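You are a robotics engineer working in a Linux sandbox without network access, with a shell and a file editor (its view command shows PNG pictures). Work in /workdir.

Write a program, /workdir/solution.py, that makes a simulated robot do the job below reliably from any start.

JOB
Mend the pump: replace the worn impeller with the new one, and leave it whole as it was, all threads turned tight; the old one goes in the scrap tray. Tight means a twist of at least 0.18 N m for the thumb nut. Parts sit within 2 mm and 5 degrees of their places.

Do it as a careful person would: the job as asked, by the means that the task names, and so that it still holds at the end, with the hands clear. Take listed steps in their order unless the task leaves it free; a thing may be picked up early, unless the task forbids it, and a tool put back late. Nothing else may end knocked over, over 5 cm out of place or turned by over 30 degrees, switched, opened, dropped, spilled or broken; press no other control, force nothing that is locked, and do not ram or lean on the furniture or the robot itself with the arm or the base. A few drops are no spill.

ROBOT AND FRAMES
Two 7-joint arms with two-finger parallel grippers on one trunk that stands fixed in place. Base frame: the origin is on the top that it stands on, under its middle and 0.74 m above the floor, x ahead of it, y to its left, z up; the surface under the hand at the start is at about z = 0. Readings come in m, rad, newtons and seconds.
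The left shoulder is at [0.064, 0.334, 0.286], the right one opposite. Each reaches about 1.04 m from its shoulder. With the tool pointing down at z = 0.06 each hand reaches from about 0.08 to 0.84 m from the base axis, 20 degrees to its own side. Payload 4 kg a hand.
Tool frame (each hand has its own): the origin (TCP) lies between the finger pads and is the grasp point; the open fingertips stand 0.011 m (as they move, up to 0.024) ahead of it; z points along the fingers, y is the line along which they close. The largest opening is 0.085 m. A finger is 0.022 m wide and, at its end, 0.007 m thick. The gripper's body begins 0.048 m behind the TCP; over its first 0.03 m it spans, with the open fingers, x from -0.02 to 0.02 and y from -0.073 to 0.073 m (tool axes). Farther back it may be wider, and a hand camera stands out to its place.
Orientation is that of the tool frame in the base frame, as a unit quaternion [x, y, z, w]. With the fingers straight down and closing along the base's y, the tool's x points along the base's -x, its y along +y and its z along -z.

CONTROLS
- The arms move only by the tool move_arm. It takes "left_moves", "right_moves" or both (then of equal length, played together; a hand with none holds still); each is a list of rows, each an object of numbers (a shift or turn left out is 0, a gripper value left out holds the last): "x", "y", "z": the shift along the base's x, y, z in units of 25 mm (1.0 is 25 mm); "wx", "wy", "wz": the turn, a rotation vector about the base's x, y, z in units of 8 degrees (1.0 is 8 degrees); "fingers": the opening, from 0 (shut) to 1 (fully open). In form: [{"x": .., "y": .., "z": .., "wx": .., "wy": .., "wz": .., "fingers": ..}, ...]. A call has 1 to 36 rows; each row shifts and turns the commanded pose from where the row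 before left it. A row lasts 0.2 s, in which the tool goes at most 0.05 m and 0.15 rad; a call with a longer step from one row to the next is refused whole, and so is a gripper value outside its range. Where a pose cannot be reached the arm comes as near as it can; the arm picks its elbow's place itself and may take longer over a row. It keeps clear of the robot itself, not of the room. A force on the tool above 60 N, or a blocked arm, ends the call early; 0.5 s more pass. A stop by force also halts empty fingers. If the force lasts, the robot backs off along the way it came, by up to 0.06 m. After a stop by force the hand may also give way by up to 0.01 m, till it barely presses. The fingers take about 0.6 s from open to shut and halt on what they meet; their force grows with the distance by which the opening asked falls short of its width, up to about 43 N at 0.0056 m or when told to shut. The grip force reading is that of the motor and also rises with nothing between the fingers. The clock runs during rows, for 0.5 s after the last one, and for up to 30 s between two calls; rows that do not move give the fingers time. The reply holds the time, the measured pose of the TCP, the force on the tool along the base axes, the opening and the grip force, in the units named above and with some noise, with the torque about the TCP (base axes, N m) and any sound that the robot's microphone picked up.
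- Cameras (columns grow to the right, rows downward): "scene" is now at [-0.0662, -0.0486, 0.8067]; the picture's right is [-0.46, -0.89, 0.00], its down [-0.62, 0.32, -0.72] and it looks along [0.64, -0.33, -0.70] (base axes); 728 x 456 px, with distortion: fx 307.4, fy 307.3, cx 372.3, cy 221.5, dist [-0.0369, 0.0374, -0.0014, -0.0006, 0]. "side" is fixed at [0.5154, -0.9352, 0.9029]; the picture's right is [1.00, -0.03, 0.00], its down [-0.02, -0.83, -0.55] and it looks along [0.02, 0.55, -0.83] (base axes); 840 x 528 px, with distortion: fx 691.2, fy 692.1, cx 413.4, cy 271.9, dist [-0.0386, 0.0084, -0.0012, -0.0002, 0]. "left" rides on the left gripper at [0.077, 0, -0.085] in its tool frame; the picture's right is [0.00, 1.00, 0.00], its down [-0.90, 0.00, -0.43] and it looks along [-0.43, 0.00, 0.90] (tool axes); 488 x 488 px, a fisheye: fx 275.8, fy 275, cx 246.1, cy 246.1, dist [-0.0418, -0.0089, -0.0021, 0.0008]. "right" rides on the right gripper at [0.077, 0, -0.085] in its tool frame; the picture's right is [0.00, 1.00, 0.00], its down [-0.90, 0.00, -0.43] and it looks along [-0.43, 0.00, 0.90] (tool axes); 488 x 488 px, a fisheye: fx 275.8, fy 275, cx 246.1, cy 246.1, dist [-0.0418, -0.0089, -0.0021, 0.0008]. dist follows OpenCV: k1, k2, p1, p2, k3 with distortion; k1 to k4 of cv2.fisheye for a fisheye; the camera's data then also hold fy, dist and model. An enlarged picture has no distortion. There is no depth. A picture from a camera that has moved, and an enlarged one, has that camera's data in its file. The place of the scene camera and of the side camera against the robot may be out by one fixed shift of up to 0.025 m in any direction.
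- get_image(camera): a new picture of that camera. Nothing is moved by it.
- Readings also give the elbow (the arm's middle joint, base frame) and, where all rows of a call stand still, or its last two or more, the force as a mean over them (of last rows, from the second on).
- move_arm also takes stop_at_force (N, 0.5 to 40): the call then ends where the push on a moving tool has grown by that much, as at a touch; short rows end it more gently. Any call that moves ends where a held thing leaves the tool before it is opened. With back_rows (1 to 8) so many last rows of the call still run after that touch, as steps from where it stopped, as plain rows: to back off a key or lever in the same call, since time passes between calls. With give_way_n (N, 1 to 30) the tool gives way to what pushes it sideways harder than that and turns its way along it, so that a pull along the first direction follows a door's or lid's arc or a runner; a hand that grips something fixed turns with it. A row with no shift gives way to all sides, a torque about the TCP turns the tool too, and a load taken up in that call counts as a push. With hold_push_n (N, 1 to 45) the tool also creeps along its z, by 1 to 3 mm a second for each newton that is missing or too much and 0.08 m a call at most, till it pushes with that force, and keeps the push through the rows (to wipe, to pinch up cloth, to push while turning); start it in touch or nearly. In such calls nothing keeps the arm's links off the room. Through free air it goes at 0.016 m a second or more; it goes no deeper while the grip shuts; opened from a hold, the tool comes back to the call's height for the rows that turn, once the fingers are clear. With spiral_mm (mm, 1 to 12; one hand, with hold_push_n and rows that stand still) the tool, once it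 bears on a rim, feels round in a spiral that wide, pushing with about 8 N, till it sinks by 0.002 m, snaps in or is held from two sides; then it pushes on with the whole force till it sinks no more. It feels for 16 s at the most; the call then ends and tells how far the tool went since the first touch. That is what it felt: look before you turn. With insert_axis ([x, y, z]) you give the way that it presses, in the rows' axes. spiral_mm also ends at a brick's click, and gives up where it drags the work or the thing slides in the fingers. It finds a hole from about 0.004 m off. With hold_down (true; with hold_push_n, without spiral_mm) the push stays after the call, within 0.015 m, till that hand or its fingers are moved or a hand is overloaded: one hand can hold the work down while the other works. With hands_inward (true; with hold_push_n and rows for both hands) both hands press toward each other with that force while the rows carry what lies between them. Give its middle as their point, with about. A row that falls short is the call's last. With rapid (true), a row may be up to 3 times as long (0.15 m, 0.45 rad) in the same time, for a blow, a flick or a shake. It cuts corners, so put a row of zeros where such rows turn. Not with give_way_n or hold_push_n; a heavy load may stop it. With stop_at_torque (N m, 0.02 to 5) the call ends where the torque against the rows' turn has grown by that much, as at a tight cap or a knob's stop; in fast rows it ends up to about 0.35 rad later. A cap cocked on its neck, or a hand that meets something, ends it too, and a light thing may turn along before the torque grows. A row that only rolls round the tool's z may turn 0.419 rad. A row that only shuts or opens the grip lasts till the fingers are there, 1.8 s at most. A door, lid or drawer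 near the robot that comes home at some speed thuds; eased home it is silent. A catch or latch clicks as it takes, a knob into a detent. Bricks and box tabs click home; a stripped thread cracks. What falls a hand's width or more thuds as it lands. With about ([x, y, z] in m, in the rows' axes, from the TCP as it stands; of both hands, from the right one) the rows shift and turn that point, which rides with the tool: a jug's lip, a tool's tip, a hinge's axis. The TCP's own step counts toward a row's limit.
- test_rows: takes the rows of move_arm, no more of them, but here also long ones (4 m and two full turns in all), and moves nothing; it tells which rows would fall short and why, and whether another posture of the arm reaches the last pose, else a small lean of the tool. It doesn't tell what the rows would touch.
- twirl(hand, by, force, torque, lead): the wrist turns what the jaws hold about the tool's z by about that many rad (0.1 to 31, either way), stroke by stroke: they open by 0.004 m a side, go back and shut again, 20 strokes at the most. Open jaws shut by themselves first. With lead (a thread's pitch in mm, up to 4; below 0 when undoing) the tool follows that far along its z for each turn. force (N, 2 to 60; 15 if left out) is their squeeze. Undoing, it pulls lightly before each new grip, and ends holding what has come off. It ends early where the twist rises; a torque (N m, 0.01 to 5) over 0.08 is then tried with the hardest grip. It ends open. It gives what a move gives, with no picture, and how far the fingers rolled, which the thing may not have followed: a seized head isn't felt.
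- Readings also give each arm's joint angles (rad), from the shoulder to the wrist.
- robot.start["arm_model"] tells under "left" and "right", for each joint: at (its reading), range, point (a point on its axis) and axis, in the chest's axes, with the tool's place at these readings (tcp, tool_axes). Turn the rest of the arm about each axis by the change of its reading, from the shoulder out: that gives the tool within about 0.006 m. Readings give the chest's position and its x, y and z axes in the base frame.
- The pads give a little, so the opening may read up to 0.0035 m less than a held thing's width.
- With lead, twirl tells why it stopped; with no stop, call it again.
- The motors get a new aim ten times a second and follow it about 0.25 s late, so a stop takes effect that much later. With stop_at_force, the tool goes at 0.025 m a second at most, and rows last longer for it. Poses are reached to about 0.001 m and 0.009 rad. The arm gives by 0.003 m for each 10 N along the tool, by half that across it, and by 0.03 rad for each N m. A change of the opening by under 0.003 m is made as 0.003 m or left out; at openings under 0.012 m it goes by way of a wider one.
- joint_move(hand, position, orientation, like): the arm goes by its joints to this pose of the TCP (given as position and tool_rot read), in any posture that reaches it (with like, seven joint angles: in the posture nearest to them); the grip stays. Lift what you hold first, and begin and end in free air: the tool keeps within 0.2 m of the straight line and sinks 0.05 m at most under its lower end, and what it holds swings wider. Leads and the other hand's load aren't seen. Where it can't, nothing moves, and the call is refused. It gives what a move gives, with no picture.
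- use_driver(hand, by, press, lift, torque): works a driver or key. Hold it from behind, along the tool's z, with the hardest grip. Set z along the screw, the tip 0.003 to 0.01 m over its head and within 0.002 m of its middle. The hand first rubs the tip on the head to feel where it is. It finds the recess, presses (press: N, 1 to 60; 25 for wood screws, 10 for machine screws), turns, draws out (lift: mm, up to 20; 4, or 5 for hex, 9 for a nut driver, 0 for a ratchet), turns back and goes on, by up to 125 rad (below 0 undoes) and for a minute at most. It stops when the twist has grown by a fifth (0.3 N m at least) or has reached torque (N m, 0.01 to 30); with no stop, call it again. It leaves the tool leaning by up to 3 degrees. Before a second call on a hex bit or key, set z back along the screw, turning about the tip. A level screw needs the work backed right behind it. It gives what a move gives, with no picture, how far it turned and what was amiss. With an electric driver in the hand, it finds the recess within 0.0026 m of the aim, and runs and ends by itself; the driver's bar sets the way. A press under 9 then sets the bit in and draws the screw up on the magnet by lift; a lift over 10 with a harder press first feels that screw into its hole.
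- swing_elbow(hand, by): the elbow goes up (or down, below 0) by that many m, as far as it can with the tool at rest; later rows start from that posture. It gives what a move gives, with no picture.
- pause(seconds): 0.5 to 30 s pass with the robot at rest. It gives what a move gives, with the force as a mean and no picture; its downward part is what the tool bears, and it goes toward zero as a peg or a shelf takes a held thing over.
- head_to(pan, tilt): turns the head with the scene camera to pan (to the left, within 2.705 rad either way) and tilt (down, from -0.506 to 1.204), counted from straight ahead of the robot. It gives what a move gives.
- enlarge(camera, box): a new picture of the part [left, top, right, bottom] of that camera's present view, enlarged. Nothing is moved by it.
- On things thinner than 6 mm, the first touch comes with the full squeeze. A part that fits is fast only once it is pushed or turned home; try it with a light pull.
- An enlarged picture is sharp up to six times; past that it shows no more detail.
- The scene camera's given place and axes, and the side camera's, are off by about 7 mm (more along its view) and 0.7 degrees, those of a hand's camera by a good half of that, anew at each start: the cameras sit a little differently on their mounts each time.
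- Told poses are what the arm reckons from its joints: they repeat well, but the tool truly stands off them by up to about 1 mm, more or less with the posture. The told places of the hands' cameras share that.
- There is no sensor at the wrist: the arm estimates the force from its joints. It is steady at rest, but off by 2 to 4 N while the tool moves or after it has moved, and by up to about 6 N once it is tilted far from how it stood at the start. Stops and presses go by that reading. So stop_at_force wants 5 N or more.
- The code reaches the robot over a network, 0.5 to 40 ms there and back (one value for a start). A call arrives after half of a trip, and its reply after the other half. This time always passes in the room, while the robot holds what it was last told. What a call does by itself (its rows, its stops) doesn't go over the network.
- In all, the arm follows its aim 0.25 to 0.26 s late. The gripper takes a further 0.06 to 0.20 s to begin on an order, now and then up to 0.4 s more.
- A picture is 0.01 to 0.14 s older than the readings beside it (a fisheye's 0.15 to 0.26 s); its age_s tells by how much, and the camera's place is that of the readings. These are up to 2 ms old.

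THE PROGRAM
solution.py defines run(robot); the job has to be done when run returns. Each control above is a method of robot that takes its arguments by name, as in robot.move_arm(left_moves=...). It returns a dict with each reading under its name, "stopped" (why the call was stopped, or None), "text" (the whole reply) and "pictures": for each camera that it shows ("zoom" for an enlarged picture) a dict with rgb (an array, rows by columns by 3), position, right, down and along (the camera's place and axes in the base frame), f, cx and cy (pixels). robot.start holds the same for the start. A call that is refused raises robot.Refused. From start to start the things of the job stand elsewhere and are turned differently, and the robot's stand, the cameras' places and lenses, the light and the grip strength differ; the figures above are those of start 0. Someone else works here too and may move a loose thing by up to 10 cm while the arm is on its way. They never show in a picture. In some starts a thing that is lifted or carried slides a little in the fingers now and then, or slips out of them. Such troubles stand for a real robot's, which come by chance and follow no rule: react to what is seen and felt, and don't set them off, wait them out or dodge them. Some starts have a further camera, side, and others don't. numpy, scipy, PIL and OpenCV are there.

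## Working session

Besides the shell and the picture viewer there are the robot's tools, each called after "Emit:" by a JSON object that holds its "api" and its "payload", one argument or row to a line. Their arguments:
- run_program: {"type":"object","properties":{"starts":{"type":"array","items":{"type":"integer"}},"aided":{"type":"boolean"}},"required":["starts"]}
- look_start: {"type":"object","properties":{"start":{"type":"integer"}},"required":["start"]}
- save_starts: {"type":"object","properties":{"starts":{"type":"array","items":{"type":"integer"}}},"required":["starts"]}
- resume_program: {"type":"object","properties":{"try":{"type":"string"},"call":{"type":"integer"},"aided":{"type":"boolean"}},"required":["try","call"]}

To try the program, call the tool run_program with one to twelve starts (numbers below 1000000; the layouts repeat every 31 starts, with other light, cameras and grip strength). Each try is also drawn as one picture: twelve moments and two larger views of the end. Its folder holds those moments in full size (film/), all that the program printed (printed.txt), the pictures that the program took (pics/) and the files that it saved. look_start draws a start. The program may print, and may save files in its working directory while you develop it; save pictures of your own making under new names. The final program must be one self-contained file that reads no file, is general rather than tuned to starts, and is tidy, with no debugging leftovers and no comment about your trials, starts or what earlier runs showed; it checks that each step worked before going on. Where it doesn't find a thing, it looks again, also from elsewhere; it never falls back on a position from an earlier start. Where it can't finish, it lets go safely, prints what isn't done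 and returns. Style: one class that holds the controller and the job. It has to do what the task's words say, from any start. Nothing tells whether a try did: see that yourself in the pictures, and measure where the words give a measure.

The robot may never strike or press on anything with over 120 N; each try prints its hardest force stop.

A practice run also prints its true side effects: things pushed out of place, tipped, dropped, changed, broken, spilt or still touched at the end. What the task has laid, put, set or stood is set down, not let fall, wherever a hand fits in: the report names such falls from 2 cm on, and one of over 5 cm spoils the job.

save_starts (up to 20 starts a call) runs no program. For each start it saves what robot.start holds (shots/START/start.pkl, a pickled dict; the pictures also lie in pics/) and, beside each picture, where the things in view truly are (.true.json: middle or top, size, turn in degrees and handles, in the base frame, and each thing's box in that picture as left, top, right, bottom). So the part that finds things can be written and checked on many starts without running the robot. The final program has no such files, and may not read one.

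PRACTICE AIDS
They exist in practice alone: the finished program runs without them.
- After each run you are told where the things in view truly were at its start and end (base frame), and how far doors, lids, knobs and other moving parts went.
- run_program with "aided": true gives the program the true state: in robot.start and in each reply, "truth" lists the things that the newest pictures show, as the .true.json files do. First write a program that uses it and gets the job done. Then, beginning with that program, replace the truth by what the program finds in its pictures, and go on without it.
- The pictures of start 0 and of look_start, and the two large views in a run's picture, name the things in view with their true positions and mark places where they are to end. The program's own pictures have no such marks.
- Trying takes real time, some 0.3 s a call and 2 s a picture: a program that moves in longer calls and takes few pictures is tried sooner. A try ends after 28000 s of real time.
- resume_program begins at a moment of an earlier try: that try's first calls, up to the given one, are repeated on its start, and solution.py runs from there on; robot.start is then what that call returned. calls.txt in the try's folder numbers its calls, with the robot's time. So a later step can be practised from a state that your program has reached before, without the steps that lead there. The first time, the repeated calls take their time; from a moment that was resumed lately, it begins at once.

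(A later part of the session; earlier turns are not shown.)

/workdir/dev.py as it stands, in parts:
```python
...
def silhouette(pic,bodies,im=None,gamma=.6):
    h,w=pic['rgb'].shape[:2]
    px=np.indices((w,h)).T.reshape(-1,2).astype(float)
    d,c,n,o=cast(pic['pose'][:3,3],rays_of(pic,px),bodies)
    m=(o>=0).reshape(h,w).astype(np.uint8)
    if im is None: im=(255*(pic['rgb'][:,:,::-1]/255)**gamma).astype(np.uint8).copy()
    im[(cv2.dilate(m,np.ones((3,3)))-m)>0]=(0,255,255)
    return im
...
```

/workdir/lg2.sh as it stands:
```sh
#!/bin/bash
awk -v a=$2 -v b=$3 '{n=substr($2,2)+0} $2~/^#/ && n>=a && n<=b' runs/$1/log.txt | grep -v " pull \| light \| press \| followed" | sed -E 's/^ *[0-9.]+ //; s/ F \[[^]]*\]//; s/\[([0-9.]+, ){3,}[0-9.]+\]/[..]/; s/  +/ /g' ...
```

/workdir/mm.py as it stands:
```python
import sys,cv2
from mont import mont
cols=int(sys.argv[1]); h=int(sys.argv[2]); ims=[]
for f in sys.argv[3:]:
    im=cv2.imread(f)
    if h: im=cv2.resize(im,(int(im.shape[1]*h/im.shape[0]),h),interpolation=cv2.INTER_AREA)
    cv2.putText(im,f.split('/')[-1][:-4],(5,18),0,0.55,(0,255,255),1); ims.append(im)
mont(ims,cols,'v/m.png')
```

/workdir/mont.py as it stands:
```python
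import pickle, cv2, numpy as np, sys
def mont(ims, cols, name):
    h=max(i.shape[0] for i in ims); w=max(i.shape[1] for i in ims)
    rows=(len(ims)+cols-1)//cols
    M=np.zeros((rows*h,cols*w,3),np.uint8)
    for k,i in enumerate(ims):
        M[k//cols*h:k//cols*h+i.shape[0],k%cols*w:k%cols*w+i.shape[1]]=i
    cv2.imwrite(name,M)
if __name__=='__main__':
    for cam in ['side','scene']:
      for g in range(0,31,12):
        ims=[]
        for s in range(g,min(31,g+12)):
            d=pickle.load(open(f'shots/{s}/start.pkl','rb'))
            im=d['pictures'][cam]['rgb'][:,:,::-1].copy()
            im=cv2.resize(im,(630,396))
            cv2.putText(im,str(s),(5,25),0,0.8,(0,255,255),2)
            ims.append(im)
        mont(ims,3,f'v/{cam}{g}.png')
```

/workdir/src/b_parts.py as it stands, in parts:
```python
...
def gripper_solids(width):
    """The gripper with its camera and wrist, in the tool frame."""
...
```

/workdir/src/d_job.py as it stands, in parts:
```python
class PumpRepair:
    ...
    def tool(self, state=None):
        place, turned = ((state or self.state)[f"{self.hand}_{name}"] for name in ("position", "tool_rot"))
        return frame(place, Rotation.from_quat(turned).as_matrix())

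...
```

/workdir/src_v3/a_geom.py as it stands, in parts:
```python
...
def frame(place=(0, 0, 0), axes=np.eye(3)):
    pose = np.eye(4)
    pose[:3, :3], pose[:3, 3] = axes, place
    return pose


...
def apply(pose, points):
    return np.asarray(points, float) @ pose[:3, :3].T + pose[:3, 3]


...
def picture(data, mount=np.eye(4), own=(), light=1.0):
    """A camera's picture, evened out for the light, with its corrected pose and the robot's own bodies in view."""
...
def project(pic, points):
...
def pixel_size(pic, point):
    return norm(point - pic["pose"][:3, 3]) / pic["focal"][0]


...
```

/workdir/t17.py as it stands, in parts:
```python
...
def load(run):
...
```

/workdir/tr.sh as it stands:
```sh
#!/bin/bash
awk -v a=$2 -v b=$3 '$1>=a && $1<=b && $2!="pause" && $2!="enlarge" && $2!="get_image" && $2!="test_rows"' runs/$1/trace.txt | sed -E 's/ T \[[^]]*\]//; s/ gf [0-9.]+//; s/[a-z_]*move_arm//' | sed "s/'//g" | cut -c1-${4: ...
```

Emit:
{"api": "run_program", "payload": {
  "starts": [12,13,16,17,21,22,23,24,25,26],
  "aided": true
}}

```text
start 12: the program ran to its end; ended at 745 s after 448 calls; force stops 0; side effects: pump impeller on the floor; picture: runs/033_start12/film.png
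truly, at the start (base frame, m): pump gasket middle [0.558, -0.418, 0.074], turned -45.0 degrees; pump housing middle [0.569, -0.406, 0.107], turned -45.0 degrees; new impeller middle [0.533, -0.564, 0.013], turned -157.0 degrees; thumb nut middle [0.513, -0.392, 0.116], turned -45.0 degrees; thumb nut middle [0.584, -0.462, 0.116], turned -45.0 degrees; scrap tray top [0.687, -0.546, 0.004], turned -53.0 degrees; pump leaflet middle [0.746, -0.247, 0.133], turned -55.0 degrees
truly, at the end (base frame, m): pump gasket middle [0.558, -0.418, 0.074], turned -45.0 degrees; pump housing middle [0.481, -0.195, 0.032], turned -75.0 degrees; new impeller middle [1.08, -0.944, -0.727], turned -144.0 degrees; thumb nut middle [0.442, -0.318, 0.007], turned -67.0 degrees; thumb nut middle [0.394, -0.379, 0.007], turned -65.0 degrees; worn impeller middle [0.663, -0.545, 0.017], turned -80.0 degrees; scrap tray top [0.686, -0.545, 0.004], turned -53.0 degrees; scrap tray middle [0.686, -0.545, 0.013], turned -53.0 degrees; pump leaflet middle [0.746, -0.247, 0.133], turned -55.0 degrees
Stopped: the new impeller is not to be found. Not done: fit the new impeller, put back the housing, screw on the first nut, screw on the second nut, tighten the first nut, tighten the second nut
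#285 DROP worn impeller; #289 FIND worn impeller; #303 LEANING worn impeller; #340 DROP new impeller; #344 FIND new impeller

start 13: the program ran to its end; ended at 912 s after 674 calls; force stops 0; side effects: none; picture: runs/033_start13/film.png
truly, at the start (base frame, m): pump gasket middle [0.593, -0.453, 0.074], turned -45.0 degrees; pump housing middle [0.605, -0.442, 0.107], turned -45.0 degrees; new impeller middle [0.441, -0.42, 0.013], turned 101.0 degrees; thumb nut middle [0.549, -0.427, 0.116], turned -45.0 degrees; thumb nut middle [0.619, -0.498, 0.116], turned -45.0 degrees; scrap tray top [0.765, -0.586, 0.004], turned -70.0 degrees
truly, at the end (base frame, m): pump gasket middle [0.593, -0.453, 0.074], turned -45.0 degrees; pump housing middle [0.605, -0.442, 0.107], turned -45.0 degrees; new impeller middle [0.593, -0.453, 0.093], turned 91.0 degrees; thumb nut middle [0.549, -0.427, 0.116], turned -100.0 degrees; thumb nut middle [0.619, -0.498, 0.116], turned -91.0 degrees; worn impeller middle [0.751, -0.567, 0.017], turned -50.0 degrees; scrap tray top [0.765, -0.586, 0.004], turned -70.0 degrees; scrap tray middle [0.765, -0.586, 0.013], turned -70.0 degrees; pump leaflet middle [0.72, -0.23, 0.133], turned -42.0 degrees
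#285 DROP worn impeller; #328 DROP new impeller; #389 DROP housing

start 16: the program ran to its end; ended at 1088 s after 816 calls; force stops 0; side effects: none; picture: runs/033_start16/film.png
truly, at the start (base frame, m): pump gasket middle [0.523, -0.453, 0.074], turned -45.0 degrees; pump housing middle [0.534, -0.442, 0.107], turned -45.0 degrees; new impeller middle [0.559, -0.35, 0.013], turned 58.0 degrees; thumb nut middle [0.478, -0.427, 0.116], turned -45.0 degrees; thumb nut middle [0.549, -0.498, 0.116], turned -45.0 degrees; scrap tray top [0.705, -0.565, 0.004], turned -33.0 degrees; pump leaflet middle [0.672, -0.199, 0.133], turned -58.0 degrees
truly, at the end (base frame, m): pump gasket middle [0.523, -0.453, 0.074], turned -45.0 degrees; pump housing middle [0.534, -0.442, 0.107], turned -45.0 degrees; new impeller middle [0.523, -0.453, 0.093], turned -32.0 degrees; thumb nut middle [0.478, -0.427, 0.116], turned -116.0 degrees; thumb nut middle [0.549, -0.498, 0.116], turned -92.0 degrees; worn impeller middle [0.683, -0.561, 0.017], turned -50.0 degrees; scrap tray top [0.705, -0.565, 0.004], turned -33.0 degrees; scrap tray middle [0.705, -0.565, 0.013], turned -33.0 degrees; pump leaflet middle [0.672, -0.199, 0.133], turned -58.0 degrees
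#122 DROP first nut; #276 DROP worn impeller; #327 DROP new impeller; #331 FIND new impeller; #347 LEANING new impeller; #355 MISSED new impeller; #366 LEANING new impeller; #375 MISSED new impeller; #384 FIND new impeller; #398 LEANING new impeller; #413 SLID new impeller; #430 LEANING new impeller; #462 FIND new impeller; #543 LEANING first nut; #562 DROP first nut

start 17: the program ran to its end; ended at 2331 s after 1173 calls; force stops 0; side effects: pump nut0 on the floor; picture: runs/033_start17/film.png
truly, at the start (base frame, m): pump gasket middle [0.558, -0.418, 0.074], turned -45.0 degrees; pump housing middle [0.569, -0.406, 0.107], turned -45.0 degrees; new impeller middle [0.416, -0.405, 0.013], turned 67.0 degrees; thumb nut middle [0.513, -0.392, 0.116], turned -45.0 degrees; thumb nut middle [0.584, -0.462, 0.116], turned -45.0 degrees; scrap tray top [0.729, -0.574, 0.004], turned -60.0 degrees; pump leaflet middle [0.714, -0.197, 0.133], turned -45.0 degrees
truly, at the end (base frame, m): pump gasket middle [0.558, -0.418, 0.074], turned -45.0 degrees; pump housing middle [0.57, -0.407, 0.107], turned -45.0 degrees; new impeller middle [0.558, -0.418, 0.093], turned 67.0 degrees; thumb nut middle [-0.592, -1.666, -0.726], turned 52.0 degrees; thumb nut middle [0.513, -0.392, 0.116], turned -164.0 degrees; worn impeller middle [0.713, -0.558, 0.017], turned -45.0 degrees; scrap tray top [0.729, -0.574, 0.004], turned -60.0 degrees; scrap tray middle [0.729, -0.574, 0.013], turned -60.0 degrees
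Stopped: the second nut is not to be found. Not done: screw on the second nut, tighten the first nut, tighten the second nut
#136 DROP first nut; #232 DROP second nut; #400 DROP housing; #442 LEANING first nut; #455 DROP first nut; #459 FIND first nut; #477 FIND first nut; #507 FIND first nut; #589 FIND first nut; #603 FIND first nut; #629 FIND first nut; #697 FIND first nut; #698 SHORT; #792 FIND first nut; #840 FIND first nut; #895 FIND first nut; #947 FIND first nut; #1069 FIND second nut

start 21: the program ran to its end; ended at 1247 s after 1068 calls; force stops 0; side effects: none; picture: runs/033_start21/film.png
truly, at the start (base frame, m): pump gasket middle [0.523, -0.453, 0.074], turned -45.0 degrees; pump housing middle [0.534, -0.442, 0.107], turned -45.0 degrees; new impeller middle [0.308, -0.404, 0.013], turned -72.0 degrees; thumb nut middle [0.478, -0.427, 0.116], turned -45.0 degrees; thumb nut middle [0.549, -0.498, 0.116], turned -45.0 degrees; scrap tray top [0.74, -0.558, 0.004], turned -48.0 degrees
truly, at the end (base frame, m): pump gasket middle [0.523, -0.453, 0.074], turned -45.0 degrees; pump housing middle [0.535, -0.442, 0.107], turned -45.0 degrees; new impeller middle [0.523, -0.453, 0.093], turned -89.0 degrees; thumb nut middle [0.44, -0.389, 0.007], turned -71.0 degrees; thumb nut middle [0.609, -0.582, 0.007], turned 108.0 degrees; worn impeller middle [0.717, -0.548, 0.017], turned -46.0 degrees; scrap tray top [0.74, -0.558, 0.004], turned -48.0 degrees; pump leaflet middle [0.686, -0.263, 0.133], turned -48.0 degrees; scrap tray middle [0.74, -0.558, 0.013], turned -48.0 degrees
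Stopped: the first nut could not be picked up. Not done: screw on the first nut, screw on the second nut, tighten the first nut, tighten the second nut
#262 DROP housing; #310 DROP new impeller; #358 LEANING housing; #392 LEANING housing; #402 SLIP housing; #406 FIND housing; #429 DROP housing; #441 LEANING housing; #508 DROP first nut; #512 FIND first nut; #530 MISSED first nut; #539 MISSED first nut; #548 MISSED first nut; #557 MISSED first nut; #566 MISSED first nut; #575 MISSED first nut; #584 MISSED first nut; #593 MISSED first nut; #602 MISSED first nut; #611 MISSED first nut; #620 MISSED first nut; #629 MISSED first nut; #630 HITCH the first nut could not be picked up; #639 MISSED first nut; #648 MISSED first nut; #657 MISSED first nut; #666 MISSED first nut; #675 MISSED first nut; #684 MISSED first nut; #693 MISSED first nut; #702 MISSED first nut; #711 MISSED first nut; #720 MISSED first nut; #729 MISSED first nut; #738 MISSED first nut; #739 HITCH the first nut could not be picked up; #748 MISSED first nut; #757 MISSED first nut; #766 MISSED first nut; #775 MISSED first nut; #784 MISSED first nut; #793 MISSED first nut; #802 MISSED first nut; #811 MISSED first nut; #820 MISSED first nut; #829 MISSED first nut; #838 MISSED first nut; #847 MISSED first nut; #848 HITCH the first nut could not be picked up; #857 MISSED first nut; #866 MISSED first nut; #875 MISSED first nut; #884 MISSED first nut; #893 MISSED first nut; #902 MISSED first nut; #911 MISSED first nut; #920 MISSED first nut; #929 MISSED first nut; #938 MISSED first nut; #947 MISSED first nut; #956 MISSED first nut; #957 HITCH the first nut could not be picked up; #966 MISSED first nut; #975 MISSED first nut; #984 MISSED first nut; #993 MISSED first nut; #1002 MISSED first nut; #1011 MISSED first nut; #1020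 MISSED first nut; #1029 MISSED first nut; #1038 MISSED first nut; #1047 MISSED first nut; #1056 MISSED first nut; #1065 MISSED first nut; #1066 HITCH the first nut could not be picked up

start 22: the program ran to its end; ended at 1109 s after 819 calls; force stops 0; side effects: none; picture: runs/033_start22/film.png
truly, at the start (base frame, m): pump gasket middle [0.523, -0.453, 0.074], turned -45.0 degrees; pump housing middle [0.534, -0.442, 0.107], turned -45.0 degrees; new impeller middle [0.356, -0.464, 0.013], turned -15.0 degrees; thumb nut middle [0.478, -0.427, 0.116], turned -45.0 degrees; thumb nut middle [0.549, -0.498, 0.116], turned -45.0 degrees; scrap tray top [0.702, -0.608, 0.004], turned -24.0 degrees
truly, at the end (base frame, m): pump gasket middle [0.523, -0.453, 0.074], turned -45.0 degrees; pump housing middle [0.534, -0.442, 0.107], turned -45.0 degrees; new impeller middle [0.523, -0.453, 0.093], turned -83.0 degrees; thumb nut middle [0.478, -0.427, 0.116], turned -91.0 degrees; thumb nut middle [0.549, -0.498, 0.116], turned 56.0 degrees; worn impeller middle [0.677, -0.605, 0.017], turned -45.0 degrees; scrap tray top [0.702, -0.608, 0.004], turned -24.0 degrees; scrap tray middle [0.702, -0.608, 0.013], turned -24.0 degrees; pump leaflet middle [0.768, -0.255, 0.133], turned -40.0 degrees
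#316 SLIP new impeller; #320 FIND new impeller; #336 LEANING new impeller; #373 SLIP new impeller; #428 SLIP housing; #447 DROP housing; #451 FIND housing; #465 LEANING housing; #496 LEANING housing; #567 DROP first nut

start 23: the program ran to its end; ended at 1099 s after 812 calls; force stops 0; side effects: none; picture: runs/033_start23/film.png
truly, at the start (base frame, m): pump gasket middle [0.523, -0.453, 0.074], turned -45.0 degrees; pump housing middle [0.534, -0.442, 0.107], turned -45.0 degrees; new impeller middle [0.52, -0.627, 0.013], turned 177.0 degrees; thumb nut middle [0.478, -0.427, 0.116], turned -45.0 degrees; thumb nut middle [0.549, -0.498, 0.116], turned -45.0 degrees; scrap tray top [0.692, -0.543, 0.004], turned -59.0 degrees
truly, at the end (base frame, m): pump gasket middle [0.523, -0.453, 0.074], turned -45.0 degrees; pump housing middle [0.535, -0.441, 0.107], turned -45.0 degrees; new impeller middle [0.523, -0.453, 0.093], turned 11.0 degrees; thumb nut middle [0.478, -0.427, 0.116], turned -89.0 degrees; thumb nut middle [0.549, -0.498, 0.116], turned 70.0 degrees; worn impeller middle [0.676, -0.527, 0.017], turned -45.0 degrees; scrap tray top [0.693, -0.543, 0.004], turned -59.0 degrees; scrap tray middle [0.693, -0.543, 0.013], turned -59.0 degrees; pump leaflet middle [0.749, -0.268, 0.133], turned -47.0 degrees
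#237 DROP second nut; #324 DROP new impeller; #338 LEANING new impeller; #390 LEANING new impeller; #462 DROP housing; #466 FIND housing; #480 LEANING housing; #558 DROP first nut; #665 DROP second nut

start 24: the program ran to its end; ended at 3528 s after 1030 calls; force stops 0; side effects: pump worn was dropped, not set down; picture: runs/033_start24/film.png
truly, at the start (base frame, m): pump gasket middle [0.593, -0.453, 0.074], turned -45.0 degrees; pump housing middle [0.605, -0.442, 0.107], turned -45.0 degrees; new impeller middle [0.551, -0.313, 0.013], turned -167.0 degrees; thumb nut middle [0.549, -0.427, 0.116], turned -45.0 degrees; thumb nut middle [0.619, -0.498, 0.116], turned -45.0 degrees; scrap tray top [0.623, -0.621, 0.004], turned -147.0 degrees
truly, at the end (base frame, m): pump gasket middle [0.593, -0.453, 0.074], turned -45.0 degrees; pump housing middle [0.637, 0.043, 0.032], turned 1.0 degrees; new impeller middle [0.593, -0.453, 0.093], turned -167.0 degrees; thumb nut middle [0.466, -0.365, 0.007], turned 105.0 degrees; thumb nut middle [0.466, -0.293, 0.007], turned 104.0 degrees; worn impeller middle [0.6, -0.626, 0.017], turned 6.0 degrees; scrap tray top [0.623, -0.621, 0.004], turned -147.0 degrees; scrap tray middle [0.623, -0.621, 0.013], turned -147.0 degrees; pump leaflet middle [0.839, -0.361, 0.133], turned -37.0 degrees
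Stopped: the housing is not to be found. Not done: put back the housing, screw on the first nut, screw on the second nut, tighten the first nut, tighten the second nut
#271 DROP housing; #275 FIND housing; #303 DROP worn impeller; #307 FIND worn impeller; #321 LEANING worn impeller; #357 DROP new impeller; #426 LEANING housing; #440 DROP housing; #444 FIND housing; #467 SLIP housing; #471 FIND housing; #532 FIND housing; #600 FIND housing; #658 FIND housing; #716 FIND housing; #776 FIND housing; #834 FIND housing; #890 FIND housing; #922 FIND housing

start 25: the program ran to its end; ended at 1045 s after 734 calls; force stops 0; side effects: none; picture: runs/033_start25/film.png
truly, at the start (base frame, m): pump gasket middle [0.523, -0.453, 0.074], turned -45.0 degrees; pump housing middle [0.534, -0.442, 0.107], turned -45.0 degrees; new impeller middle [0.369, -0.437, 0.013], turned -100.0 degrees; thumb nut middle [0.478, -0.427, 0.116], turned -45.0 degrees; thumb nut middle [0.549, -0.498, 0.116], turned -45.0 degrees; scrap tray top [0.706, -0.612, 0.004], turned -42.0 degrees; pump leaflet middle [0.661, -0.208, 0.133], turned -53.0 degrees; scrap tray middle [0.706, -0.612, 0.013], turned -42.0 degrees
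truly, at the end (base frame, m): pump gasket middle [0.523, -0.453, 0.074], turned -45.0 degrees; pump housing middle [0.534, -0.442, 0.107], turned -45.0 degrees; new impeller middle [0.523, -0.453, 0.093], turned 0.0 degrees; thumb nut middle [0.478, -0.427, 0.116], turned 47.0 degrees; thumb nut middle [0.549, -0.498, 0.116], turned -91.0 degrees; worn impeller middle [0.683, -0.605, 0.017], turned 18.0 degrees; scrap tray top [0.706, -0.612, 0.004], turned -42.0 degrees; scrap tray middle [0.706, -0.612, 0.013], turned -42.0 degrees; pump leaflet middle [0.661, -0.208, 0.133], turned -53.0 degrees
#130 DROP first nut; #134 FIND first nut; #234 DROP second nut; #260 DROP housing; #264 FIND housing; #291 DROP worn impeller; #295 FIND worn impeller; #312 LEANING worn impeller; #342 FIND new impeller; #362 DROP new impeller; #452 LEANING first nut; #466 DROP first nut; #589 DROP second nut

start 26: the program ran to its end; ended at 1071 s after 763 calls; force stops 0; side effects: none; picture: runs/033_start26/film.png
truly, at the start (base frame, m): pump gasket middle [0.593, -0.453, 0.074], turned -45.0 degrees; pump housing middle [0.605, -0.442, 0.107], turned -45.0 degrees; new impeller middle [0.416, -0.371, 0.013], turned 134.0 degrees; thumb nut middle [0.549, -0.427, 0.116], turned -45.0 degrees; thumb nut middle [0.619, -0.498, 0.116], turned -45.0 degrees; scrap tray top [0.768, -0.555, 0.004], turned -76.0 degrees
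truly, at the end (base frame, m): pump gasket middle [0.593, -0.453, 0.074], turned -45.0 degrees; pump housing middle [0.605, -0.441, 0.107], turned -45.0 degrees; new impeller middle [0.593, -0.453, 0.093], turned 130.0 degrees; thumb nut middle [0.549, -0.427, 0.116], turned 86.0 degrees; thumb nut middle [0.619, -0.498, 0.116], turned 57.0 degrees; worn impeller middle [0.751, -0.541, 0.017], turned 99.0 degrees; scrap tray top [0.769, -0.555, 0.004], turned -76.0 degrees; scrap tray middle [0.769, -0.555, 0.013], turned -76.0 degrees; pump leaflet middle [0.884, -0.349, 0.133], turned -41.0 degrees
#130 DROP first nut; #297 DROP worn impeller; #301 FIND worn impeller; #315 LEANING worn impeller; #354 DROP new impeller; #419 DROP housing; #461 LEANING first nut; #481 DROP first nut; #607 DROP second nut
```

```bash
cd /workdir; ./lg2.sh 033_start21 500 540 170; echo; ./lg2.sh 033_start24 415 535 170 | grep -v "find housing"
```

```text
#500 sight first nut [[-162.8 -27.1 0.3] tilt 0.0 yaw 62.7] 0.95 [0.95] | [ 388.8 -355.1 69.7] yaw 45 w 38.9 j7 -1.634 el [ 0.26 -0.25 0.65] 
#504 grip first nut | [ 388.8 -355.3 25.2] yaw 45 w 25.2 j7 -1.503 el [ 0.3 -0.26 0.62] 
#508 DROP first nut | [ 388.6 -355.7 192.6] yaw 45 w 25.2 j7 -1.963 el [ 0.16 -0.26 0.69] 
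#508 . | [ 478.4 -426.1 191.7] yaw 45 w 0.0 j7 -1.719 el [ 0.26 -0.27 0.65] the held thing left the tool
#508 SLIP first nut [[-49.8 -13.9 166.8] tilt 0.2 yaw 62.8] | [ 478.4 -426.1 191.7] yaw 45 w 0.0 j7 -1.719 el [ 0.26 -0.27 0.65] the held thing left the tool
#512 sight first nut [[-49. -19.2 110.3] tilt 0.0 yaw 86.9] 0.01 [0.01, 0.01] | [ 477.9 -425.6 222.2] yaw 45 w 36.7 j7 -1.756 el [ 0.24 -0.27 0.66] 
#512 FIND first nut | [ 477.9 -425.6 222.2] yaw 45 w 36.7 j7 -1.756 el [ 0.24 -0.27 0.66] 
#516 find first nut 0.78 [[-102.6 -22.4 12.6] tilt 90.0 yaw -115.0] | [ 478.1 -425.3 270.4] yaw 45 w 85.1 j7 -1.806 el [ 0.22 -0.27 0.67] 
#518 sight first nut [[-103.4 -12.8 0.2] tilt 0.0 yaw 78.5] 0.9 [..] | [ 478.1 -425.3 270.4] yaw 45 w 85.1 j7 -1.806 el [ 0.22 -0.27 0.67] 
#518 grasp first nut 21 5.6 | [ 478.1 -425.3 270.4] yaw 45 w 85.1 j7 -1.806 el [ 0.22 -0.27 0.67] 
#522 ELBOW | [ 441.1 -387. 192.2] yaw -45 w 85.1 j7 2.354 el [ 0.18 -0.39 0.68] 
#526 sight first nut [[-103.5 -12.7 0.3] tilt 0.0 yaw 78.7] 0.97 [0.97] | [ 440.8 -386.9 70.4] yaw -45 w 39.2 j7 2.257 el [ 0.27 -0.41 0.64] 
#530 MISSED first nut | [ 441.5 -387. 38.7] yaw -45 w 39.2 j7 2.218 el [ 0.3 -0.41 0.62] stopped in row 2 (right hand): the force on the tool changed by as much as 
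#531 grasp first nut 21 5.6 | [ 440.6 -386.7 58.2] yaw -45 w 39.2 j7 2.234 el [ 0.28 -0.41 0.64] 
#535 sight first nut [[-103.3 -12.8 0.3] tilt 0.0 yaw 78.7] 0.98 [0.98] | [ 440.7 -387.1 69.9] yaw -45 w 39.2 j7 2.244 el [ 0.27 -0.41 0.64] 
#539 MISSED first nut | [ 441.6 -386.8 38.8] yaw -45 w 39.2 j7 2.208 el [ 0.29 -0.41 0.63] stopped in row 2 (right hand): the force on the tool changed by as much as 
#540 grasp first nut 21 5.6 | [ 440.6 -387.4 58.8] yaw -45 w 39.2 j7 2.232 el [ 0.28 -0.42 0.64] 

#417 seated new impeller [[ 0.1 0.3 79.5] tilt 0.4 yaw 58.4] 0.96 | [ 593.8 -453.3 160.8] yaw 45 w 25.6 j7 -1.676 el [ 0.36 -0.26 0.57] 
#418 grasp housing 0 28.0 | [ 593.9 -453.3 160.9] yaw 45 w 25.6 j7 -1.676 el [ 0.36 -0.26 0.57] 
#424 sight housing [[-219.2 244.9 50.6] tilt 128.5 yaw 19.7] 0.74 [..] | [ 599.3 -102.3 212.6] yaw 45 w 85.3 j7 -2.365 el [ 0.29 -0.11 0.56] 
#425 test [-65.06, 0.0] every row is in reach | [ 599.3 -102.3 212.6] yaw 45 w 85.3 j7 -2.365 el [ 0.29 -0.11 0.56] 
#426 LEANING housing 0.06 0.0 12.0 8424 | [ 599.3 -102.3 212.6] yaw 45 w 85.3 j7 -2.365 el [ 0.29 -0.11 0.56] 
#430 ELBOW | [ 608. -119.8 175.3] yaw -65 w 85.3 j7 1.497 el [ 0.35 -0.27 0.58] 
#434 grip housing | [ 608.2 -120.9 51.9] yaw -65 w 56.9 j7 1.459 el [ 0.39 -0.26 0.54] 
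#436 test [74.95, 0.0] every row is in reach | [ 608.2 -121.6 72.9] yaw -65 w 55.4 j7 1.464 el [ 0.38 -0.26 0.55] 
#440 DROP housing | [ 607.5 -120.6 203.8] yaw -65 w 55.4 j7 1.499 el [ 0.35 -0.27 0.59] 
#440 . | [ 608.3 -121.2 203. ] yaw -178 w 0.0 j7 0.202 el [ 0.3 -0.08 0.52] the held thing left the tool
#440 SLIP housing [[-227.7 242.1 201.7] tilt 128.5 yaw -92.7] | [ 608.3 -121.2 203. ] yaw -178 w 0.0 j7 0.202 el [ 0.3 -0.08 0.52] the held thing left the tool
#444 sight housing [[-227.7 242.1 50.8] tilt 128.5 yaw -92.7] 0.0 [0.0, 0.0] | [ 608.3 -121.3 232.6] yaw -178 w 68.8 j7 0.173 el [ 0.3 -0.08 0.53] 
#444 FIND housing | [ 608.3 -121.3 232.6] yaw -178 w 68.8 j7 0.173 el [ 0.3 -0.08 0.53] 
#446 ELBOW | [ 608.8 -121.2 233.3] yaw -178 w 68.8 j7 -0.157 el [ 0.31 -0.19 0.6 ] 
#454 sight housing [[-277.5 352.5 0. ] tilt 0.1 yaw 50.4] 0.91 [..] | [ 602.9 -121.5 270.2] yaw 45 w 85.0 j7 -2.313 el [ 0.29 -0.11 0.56] 
#454 grasp housing 0 36.79 | [ 602.9 -121.5 270.2] yaw 45 w 85.0 j7 -2.313 el [ 0.29 -0.11 0.56] 
#461 sight housing [[-277.7 352.3 0.1] tilt 0.1 yaw 50.5] 0.93 [0.93] | [646.4 -8.6 104.9] yaw 95 w 42.5 j7 -1.85 el [ 0.36 -0.13 0.49] 
#465 grip housing | [645.8 -8.6 60. ] yaw 95 w 28.1 j7 -1.84 el [ 0.37 -0.12 0.47] 
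#467 . | [646.1 -8.5 149.7] yaw 95 w 0.0 j7 -1.855 el [ 0.35 -0.13 0.51] stopped in row 4 (right hand): the held thing left the tool; the commanded 
#467 SLIP housing [[-276.9 354. 89.8] tilt 1.5 yaw 50.5] | [646.1 -8.5 149.7] yaw 95 w 0.0 j7 -1.855 el [ 0.35 -0.13 0.51] stopped in row 4 (right hand): the held thing l
#471 sight housing [[-308.5 353.7 60.8] tilt 151.2 yaw 107.0] 0.26 [..] | [645.5 -8.5 179.4] yaw 95 w 38.9 j7 -1.866 el [ 0.35 -0.14 0.52] 
#471 FIND housing | [645.5 -8.5 179.4] yaw 95 w 38.9 j7 -1.866 el [ 0.35 -0.14 0.52] 
#480 sight housing [[-102.3 184.3 29.1] tilt 85.8 yaw 94.6] 0.3 [..] | [647.5 -7.6 269.9] yaw 45 w 85.3 j7 -2.531 el [ 0.3 -0.09 0.53] 
#482 sight housing [[-86.3 250. 41.5] tilt 116.7 yaw -78.9] 0.43 [..] | [647.5 -7.6 269.9] yaw 45 w 85.3 j7 -2.531 el [ 0.3 -0.09 0.53] 
#484 sight housing [[-106.3 181.6 42.1] tilt 85.7 yaw -144.9] 0.3 [..] | [647.5 -7.6 269.9] yaw 45 w 85.3 j7 -2.531 el [ 0.3 -0.09 0.53] 
#493 sight housing [[-122.1 245.8 65.6] tilt 74.7 yaw -96.1] 0.53 [0.04, 0.53] | [647.6 -7.3 270. ] yaw 108 w 85.3 j7 -1.688 el [ 0.32 -0.17 0.57] 
#495 sight housing [[-493.3 680.4 65.8] tilt 82.5 yaw 165.2] 0.46 [..] | [647.6 -7.3 270. ] yaw 108 w 85.3 j7 -1.688 el [ 0.32 -0.17 0.57] 
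#497 sight housing [[-299.5 365. 64.1] tilt 161.9 yaw -154.7] 0.28 [..] | [647.6 -7.3 270. ] yaw 108 w 85.3 j7 -1.688 el [ 0.32 -0.17 0.57] 
#506 sight housing [[-117.2 286.4 41.5] tilt 118.7 yaw -93.4] 0.17 [..] | [ 557.5 -489.5 270.3] yaw 171 w 85.3 j7 -0.145 el [ 0.25 -0.49 0.63] 
#508 sight housing [[-136. 280.3 64. ] tilt 174.6 yaw 116.9] 0.23 [..] | [ 557.5 -489.5 270.3] yaw 171 w 85.3 j7 -0.145 el [ 0.25 -0.49 0.63] 
#510 sight housing [[-139.3 287. 64.1] tilt 175.5 yaw 102.4] 0.29 [..] | [ 557.5 -489.5 270.3] yaw 171 w 85.3 j7 -0.145 el [ 0.25 -0.49 0.63] 
#519 sight housing [[-69.7 122. 74.6] tilt 103.9 yaw -2.4] 0.4 [..] | [ 437.9 -326.8 270.2] yaw -126 w 85.3 j7 0.452 el [ 0.17 -0.47 0.66] 
#521 sight housing [[-74.8 117.3 75.7] tilt 94.9 yaw 98.4] 0.41 [..] | [ 437.9 -326.8 270.2] yaw -126 w 85.3 j7 0.452 el [ 0.17 -0.47 0.66] 
#523 sight housing [[ 110.5 -157.7 58.4] tilt 54.2 yaw -148.3] 0.64 [..] | [ 437.9 -326.8 270.2] yaw -126 w 85.3 j7 0.452 el [ 0.17 -0.47 0.66] 
#525 sight tray [[138.3 -97.2 0.9] tilt 0.2 yaw 78.0] 0.89 [0.89] | [ 437.9 -326.8 270.2] yaw -126 w 85.3 j7 0.452 el [ 0.17 -0.47 0.66] 
#525 grasp housing 3 11.2 | [ 437.9 -326.8 270.2] yaw -126 w 85.3 j7 0.452 el [ 0.17 -0.47 0.66] 
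#532 sight housing [[ 108.1 -158.6 58.4] tilt 55.0 yaw -144.3] 0.0 [0.0, 0.0] | [ 541.7 -662.6 259. ] yaw 45 w 85.3 j7 -1.381 el [ 0.36 -0.41 0.57] 
#532 FIND housing | [ 541.7 -662.6 259. ] yaw 45 w 85.3 j7 -1.381 el [ 0.36 -0.41 0.57] 
```

```bash
cd /workdir && ./lg2.sh 033_start17 436 512 150 | grep -v ELBOW; python3 mm.py 4 400 runs/033_start21/f0518.jpg runs/033_start21/f0524.jpg runs/033_start21/f0534.jpg runs/033_start24/f0444.jpg 2>&1 | tail -1; ls runs/033_start21/f05[0-4]*.jpg runs/033_start24/f04[2-7]*.jpg | xargs -n1 basename | tr '\n' ' '
```

```text
#440 sight first nut [[-158.5 -44.6 13.1] tilt 90.3 yaw -106.2] 0.95 [..] | [ 419.1 -332.6 146.1] yaw 45 w 84.8 j7 -2.112 el [ 0.2 -0.29 0.68] 
#441 test [-142.38, -18.0] every row is in reach | [ 419.1 -332.6 146.1] yaw 45 w 84.8 j7 -2.112 el [ 0.2 -0.29 0.68] 
#442 LEANING first nut 0.03 -18.0 12.0 1944 | [ 419.1 -332.6 146.1] yaw 45 w 84.8 j7 -2.112 el [ 0.2 -0.29 0.68] 
#450 grip first nut | [ 427.1 -325.9 26.7] yaw -143 w 25.6 j7 0.197 el [ 0.35 -0.33 0.59] 
#452 test [74.9, 54.0] every row is in reach | [ 427.2 -325.9 46.7] yaw -143 w 25.6 j7 0.215 el [ 0.34 -0.33 0.6 ] 
#455 DROP first nut | [ 427.2 -325.9 46.7] yaw -143 w 25.6 j7 0.215 el [ 0.34 -0.33 0.6 ] 
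#455 . | [ 426.8 -326.2 199.4] yaw -142 w 0.0 j7 0.342 el [ 0.25 -0.34 0.66] heard: thud the held thing left the tool
#455 SLIP first nut [[-159.4 -44.8 185.8] tilt 90.1 yaw -106.3] | [ 426.8 -326.2 199.4] yaw -142 w 0.0 j7 0.342 el [ 0.25 -0.34 0.66] heard: thud the 
#459 sight first nut [[-159.4 -44.8 12.9] tilt 90.1 yaw -106.3] 0.0 [0.0, 0.0] | [ 427.1 -326.2 229.6] yaw -142 w 36.7 j7 0.363 el [ 0.23 -0.34 0.67] 
#459 FIND first nut | [ 427.1 -326.2 229.6] yaw -142 w 36.7 j7 0.363 el [ 0.23 -0.34 0.67] 
#466 find first nut 0.62 [[-244.5 181.2 14. ] tilt 180.0 yaw 18.4] | [ 413.9 -335.9 270.3] yaw 45 w 85.1 j7 -1.719 el [ 0.16 -0.16 0.66] 
#468 sight first nut [[-245.4 182.9 12.6] tilt 92.5 yaw 129.5] 0.27 [..] | [ 413.9 -335.9 270.3] yaw 45 w 85.1 j7 -1.719 el [ 0.16 -0.16 0.66] 
#468 find first nut 0.59 [[ -9.8 166.9 12.6] tilt 90.0 yaw -114.9] | [ 413.9 -335.9 270.3] yaw 45 w 85.1 j7 -1.719 el [ 0.16 -0.16 0.66] 
#470 sight first nut [[ -3.7 179.3 24.1] tilt 130.5 yaw 115.1] 0.65 [0.24, 0.65] | [ 413.9 -335.9 270.3] yaw 45 w 85.1 j7 -1.719 el [ 0.16 -0.16 0.66]
#470 grasp first nut 0 0.0 | [ 413.9 -335.9 270.3] yaw 45 w 85.1 j7 -1.719 el [ 0.16 -0.16 0.66] 
#477 sight first nut [[ -5.5 169.5 24.1] tilt 114.3 yaw 136.5] 0.03 [0.03, 0.0] | [ 679.2 -292.7 152.9] yaw 45 w 85.1 j7 -2.204 el [ 0.38 -0.25 0.55] 
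#477 FIND first nut | [ 679.2 -292.7 152.9] yaw 45 w 85.1 j7 -2.204 el [ 0.38 -0.25 0.55] 
#481 find first nut 0.61 [[243.8 314.1 14.1] tilt 180.0 yaw 18.4] | [ 682.5 -288.5 270.3] yaw 45 w 85.1 j7 -2.267 el [ 0.37 -0.27 0.57] 
#483 sight first nut [[237.8 319. 17.3] tilt 120.6 yaw 95.6] 0.34 [..] | [ 682.5 -288.5 270.3] yaw 45 w 85.1 j7 -2.267 el [ 0.37 -0.27 0.57] 
#483 find first nut 0.61 [[245.6 382.5 14.1] tilt 180.0 yaw 18.4] | [ 682.5 -288.5 270.3] yaw 45 w 85.1 j7 -2.267 el [ 0.37 -0.27 0.57] 
#485 sight first nut [[291.5 397.1 12.6] tilt 91.7 yaw -104.2] 0.15 [..] | [ 682.5 -288.5 270.4] yaw 45 w 85.1 j7 -2.267 el [ 0.37 -0.27 0.57] 
#485 find first nut 0.6 [[-248.2 181.3 14. ] tilt 180.0 yaw 18.4] | [ 682.5 -288.5 270.4] yaw 45 w 85.1 j7 -2.267 el [ 0.37 -0.27 0.57] 
#487 sight first nut [[-249.9 186.2 12.6] tilt 81.6 yaw 130.4] 0.27 [..] | [ 682.5 -288.5 270.3] yaw 45 w 85.1 j7 -2.267 el [ 0.37 -0.27 0.57] 
#494 find first nut 0.63 [[-245.9 182.1 14. ] tilt 180.0 yaw 18.4] | [ 682.6 -288.5 270.3] yaw 108 w 85.1 j7 -1.461 el [ 0.38 -0.36 0.56] 
#496 sight first nut [[-241.3 184.5 0. ] tilt 0.0 yaw 54.4] 0.39 [..] | [ 682.6 -288.6 270.3] yaw 108 w 85.1 j7 -1.461 el [ 0.38 -0.36 0.56] 
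#496 find first nut 0.59 [[234. 352. 14.1] tilt 180.0 yaw 18.4] | [ 682.6 -288.6 270.3] yaw 108 w 85.1 j7 -1.461 el [ 0.38 -0.36 0.56] 
#498 sight first nut [[237.5 373.3 12.6] tilt 80.9 yaw 166.1] 0.33 [..] | [ 682.6 -288.6 270.3] yaw 108 w 85.1 j7 -1.461 el [ 0.38 -0.36 0.56] 
#498 find first nut 0.55 [[154.9 182.7 14.1] tilt 180.0 yaw 18.4] | [ 682.6 -288.6 270.3] yaw 108 w 85.1 j7 -1.461 el [ 0.38 -0.36 0.56] 
#500 sight first nut [[150.9 186.1 23.1] tilt 76.4 yaw -25.4] 0.68 [..] | [ 682.6 -288.6 270.3] yaw 108 w 85.1 j7 -1.461 el [ 0.38 -0.36 0.56] 
#500 grasp first nut 6 5.6 | [ 682.6 -288.6 270.3] yaw 108 w 85.1 j7 -1.461 el [ 0.38 -0.36 0.56] 
#507 sight first nut [[151.8 189. 12.6] tilt 107.6 yaw 105.0] 0.46 [..] | [ 798.7 -399.3 158.7] yaw 45 w 85.1 j7 -2.119 el [ 0.43 -0.33 0.49] 
#507 FIND first nut | [ 798.7 -399.3 158.7] yaw 45 w 85.1 j7 -2.119 el [ 0.43 -0.33 0.49] 
#511 find first nut 0.6 [[318.8 445.1 12.6] tilt 90.0 yaw -114.9] | [ 796.7 -392.7 271.5] yaw 45 w 85.1 j7 -2.14 el [ 0.39 -0.32 0.54] 
AttributeError: 'NoneType' object has no attribute 'shape'
f0500.jpg f0512.jpg f0518.jpg f0526.jpg f0535.jpg f0544.jpg f0424.jpg f0444.jpg f0454.jpg f0461.jpg f0471.jpg 
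```

```bash
cd /workdir && ./tr.sh 033_start21 526 531 200; ls runs/033_start21/film | head -20 | tr '\n' ' '; python3 mm.py 3 480 runs/033_start21/f0518.jpg runs/033_start21/f0526.jpg runs/033_start24/f0471.jpg
```

```text
527  1 {y: 0.01, z: -0.99} t 788.1 [0.4414, -0.3867, 0.0455] F [0.8, 1.5, 1.8] w 0.0392 q [-0.318, 0.621, -0.234, 2.042, 0.283, 0.511, 2.231] [] 
528  1 {fingers: 0.44} t 788.8 [0.4414, -0.3867, 0.0458] F [1.0, 1.3, 1.8] w 0.0392 q [-0.318, 0.621, -0.234, 2.042, 0.283, 0.511, 2.231] [] 
529  5 {z: -0.16} t 790.1 [0.4415, -0.3867, 0.0387] F [0.7, 0.9, 1.7] w 0.0392 q [-0.311, 0.635, -0.225, 2.047, 0.293, 0.49, 2.222] [] stopped in row 4 (right hand): the force on the tool changed by a
530  3 {y: -0.01, z: -0.18, wx: 0.01, wy: -0.01} t 791.0 [0.4415, -0.387, 0.0387] F [1.1, 1.2, 0.7] w 0.0392 q [-0.311, 0.635, -0.227, 2.047, 0.295, 0.489, 2.218] [] stopped in row 2 (right hand): the
531  2 {z: 0.4} t 792.0 [0.4406, -0.3867, 0.0582] F [1.2, 0.5, -0.3] w 0.0392 q [-0.333, 0.593, -0.255, 2.037, 0.278, 0.546, 2.234] [] 
00_0s.png 01_45s.png 02_95s.png 03_139s.png 04_200s.png 05_308s.png 06_421s.png 07_662s.png 08_775s.png 09_905s.png 10_1113s.png 11_1247s.png 
```

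View /workdir/v/m.png

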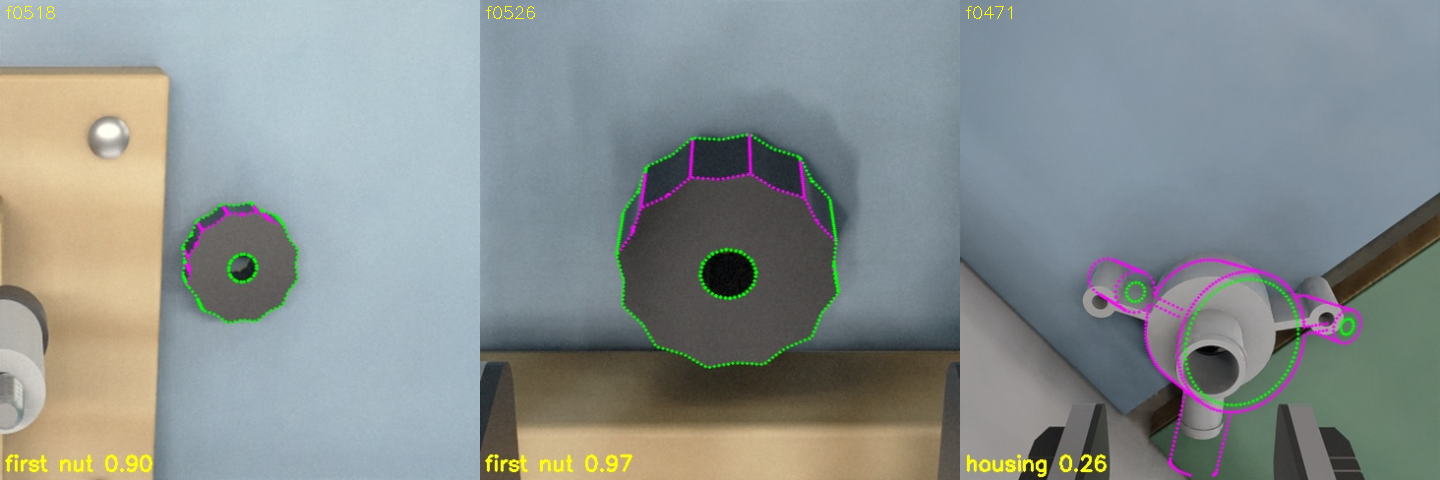

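```bash
cd /workdir && cat > t23.py <<'EOF'
from dev import *
ims=[]
for st,cam,hand in ((0,'side','right'),(0,'side','left'),(0,'scene','right'),(0,'scene','left')):
    s=pickle.load(open(f'shots/{st}/start.pkl','rb'))
    p=picture(s['pictures'][cam]); tool=frame(s[hand+'_position'],Rotation.from_quat(s[hand+'_tool_rot']).as_matrix())
    c=project(p,apply(tool,[0,0,-0.08]))[0]; h=int(0.16/pixel_size(p,tool[:3,3]))
    k=480/(2*h); M=np.array([[k,0,-k*(c[0]-h)],[0,k,-k*(c[1]-h)]])
    rgb=cv2.warpAffine(p['rgb'],M,(480,480),flags=cv2.INTER_CUBIC).clip(0,255)
    q=dict(p,rgb=rgb,focal=p['focal']*k,centre=M[:,:2]@p['centre']+M[:,2])
    im=silhouette(q,[(gripper_solids(0.085),tool)],gamma=.5)
    u=project(q,apply(tool,[[-0.05,0,-0.084]]))[0]; cv2.circle(im,tuple(u.astype(int).tolist()),4,(0,0,255),-1)
    ims.append(im)
mont(ims,4,'v/m.png')
EOF
python3 t23.py
```

```text
(no output)
```

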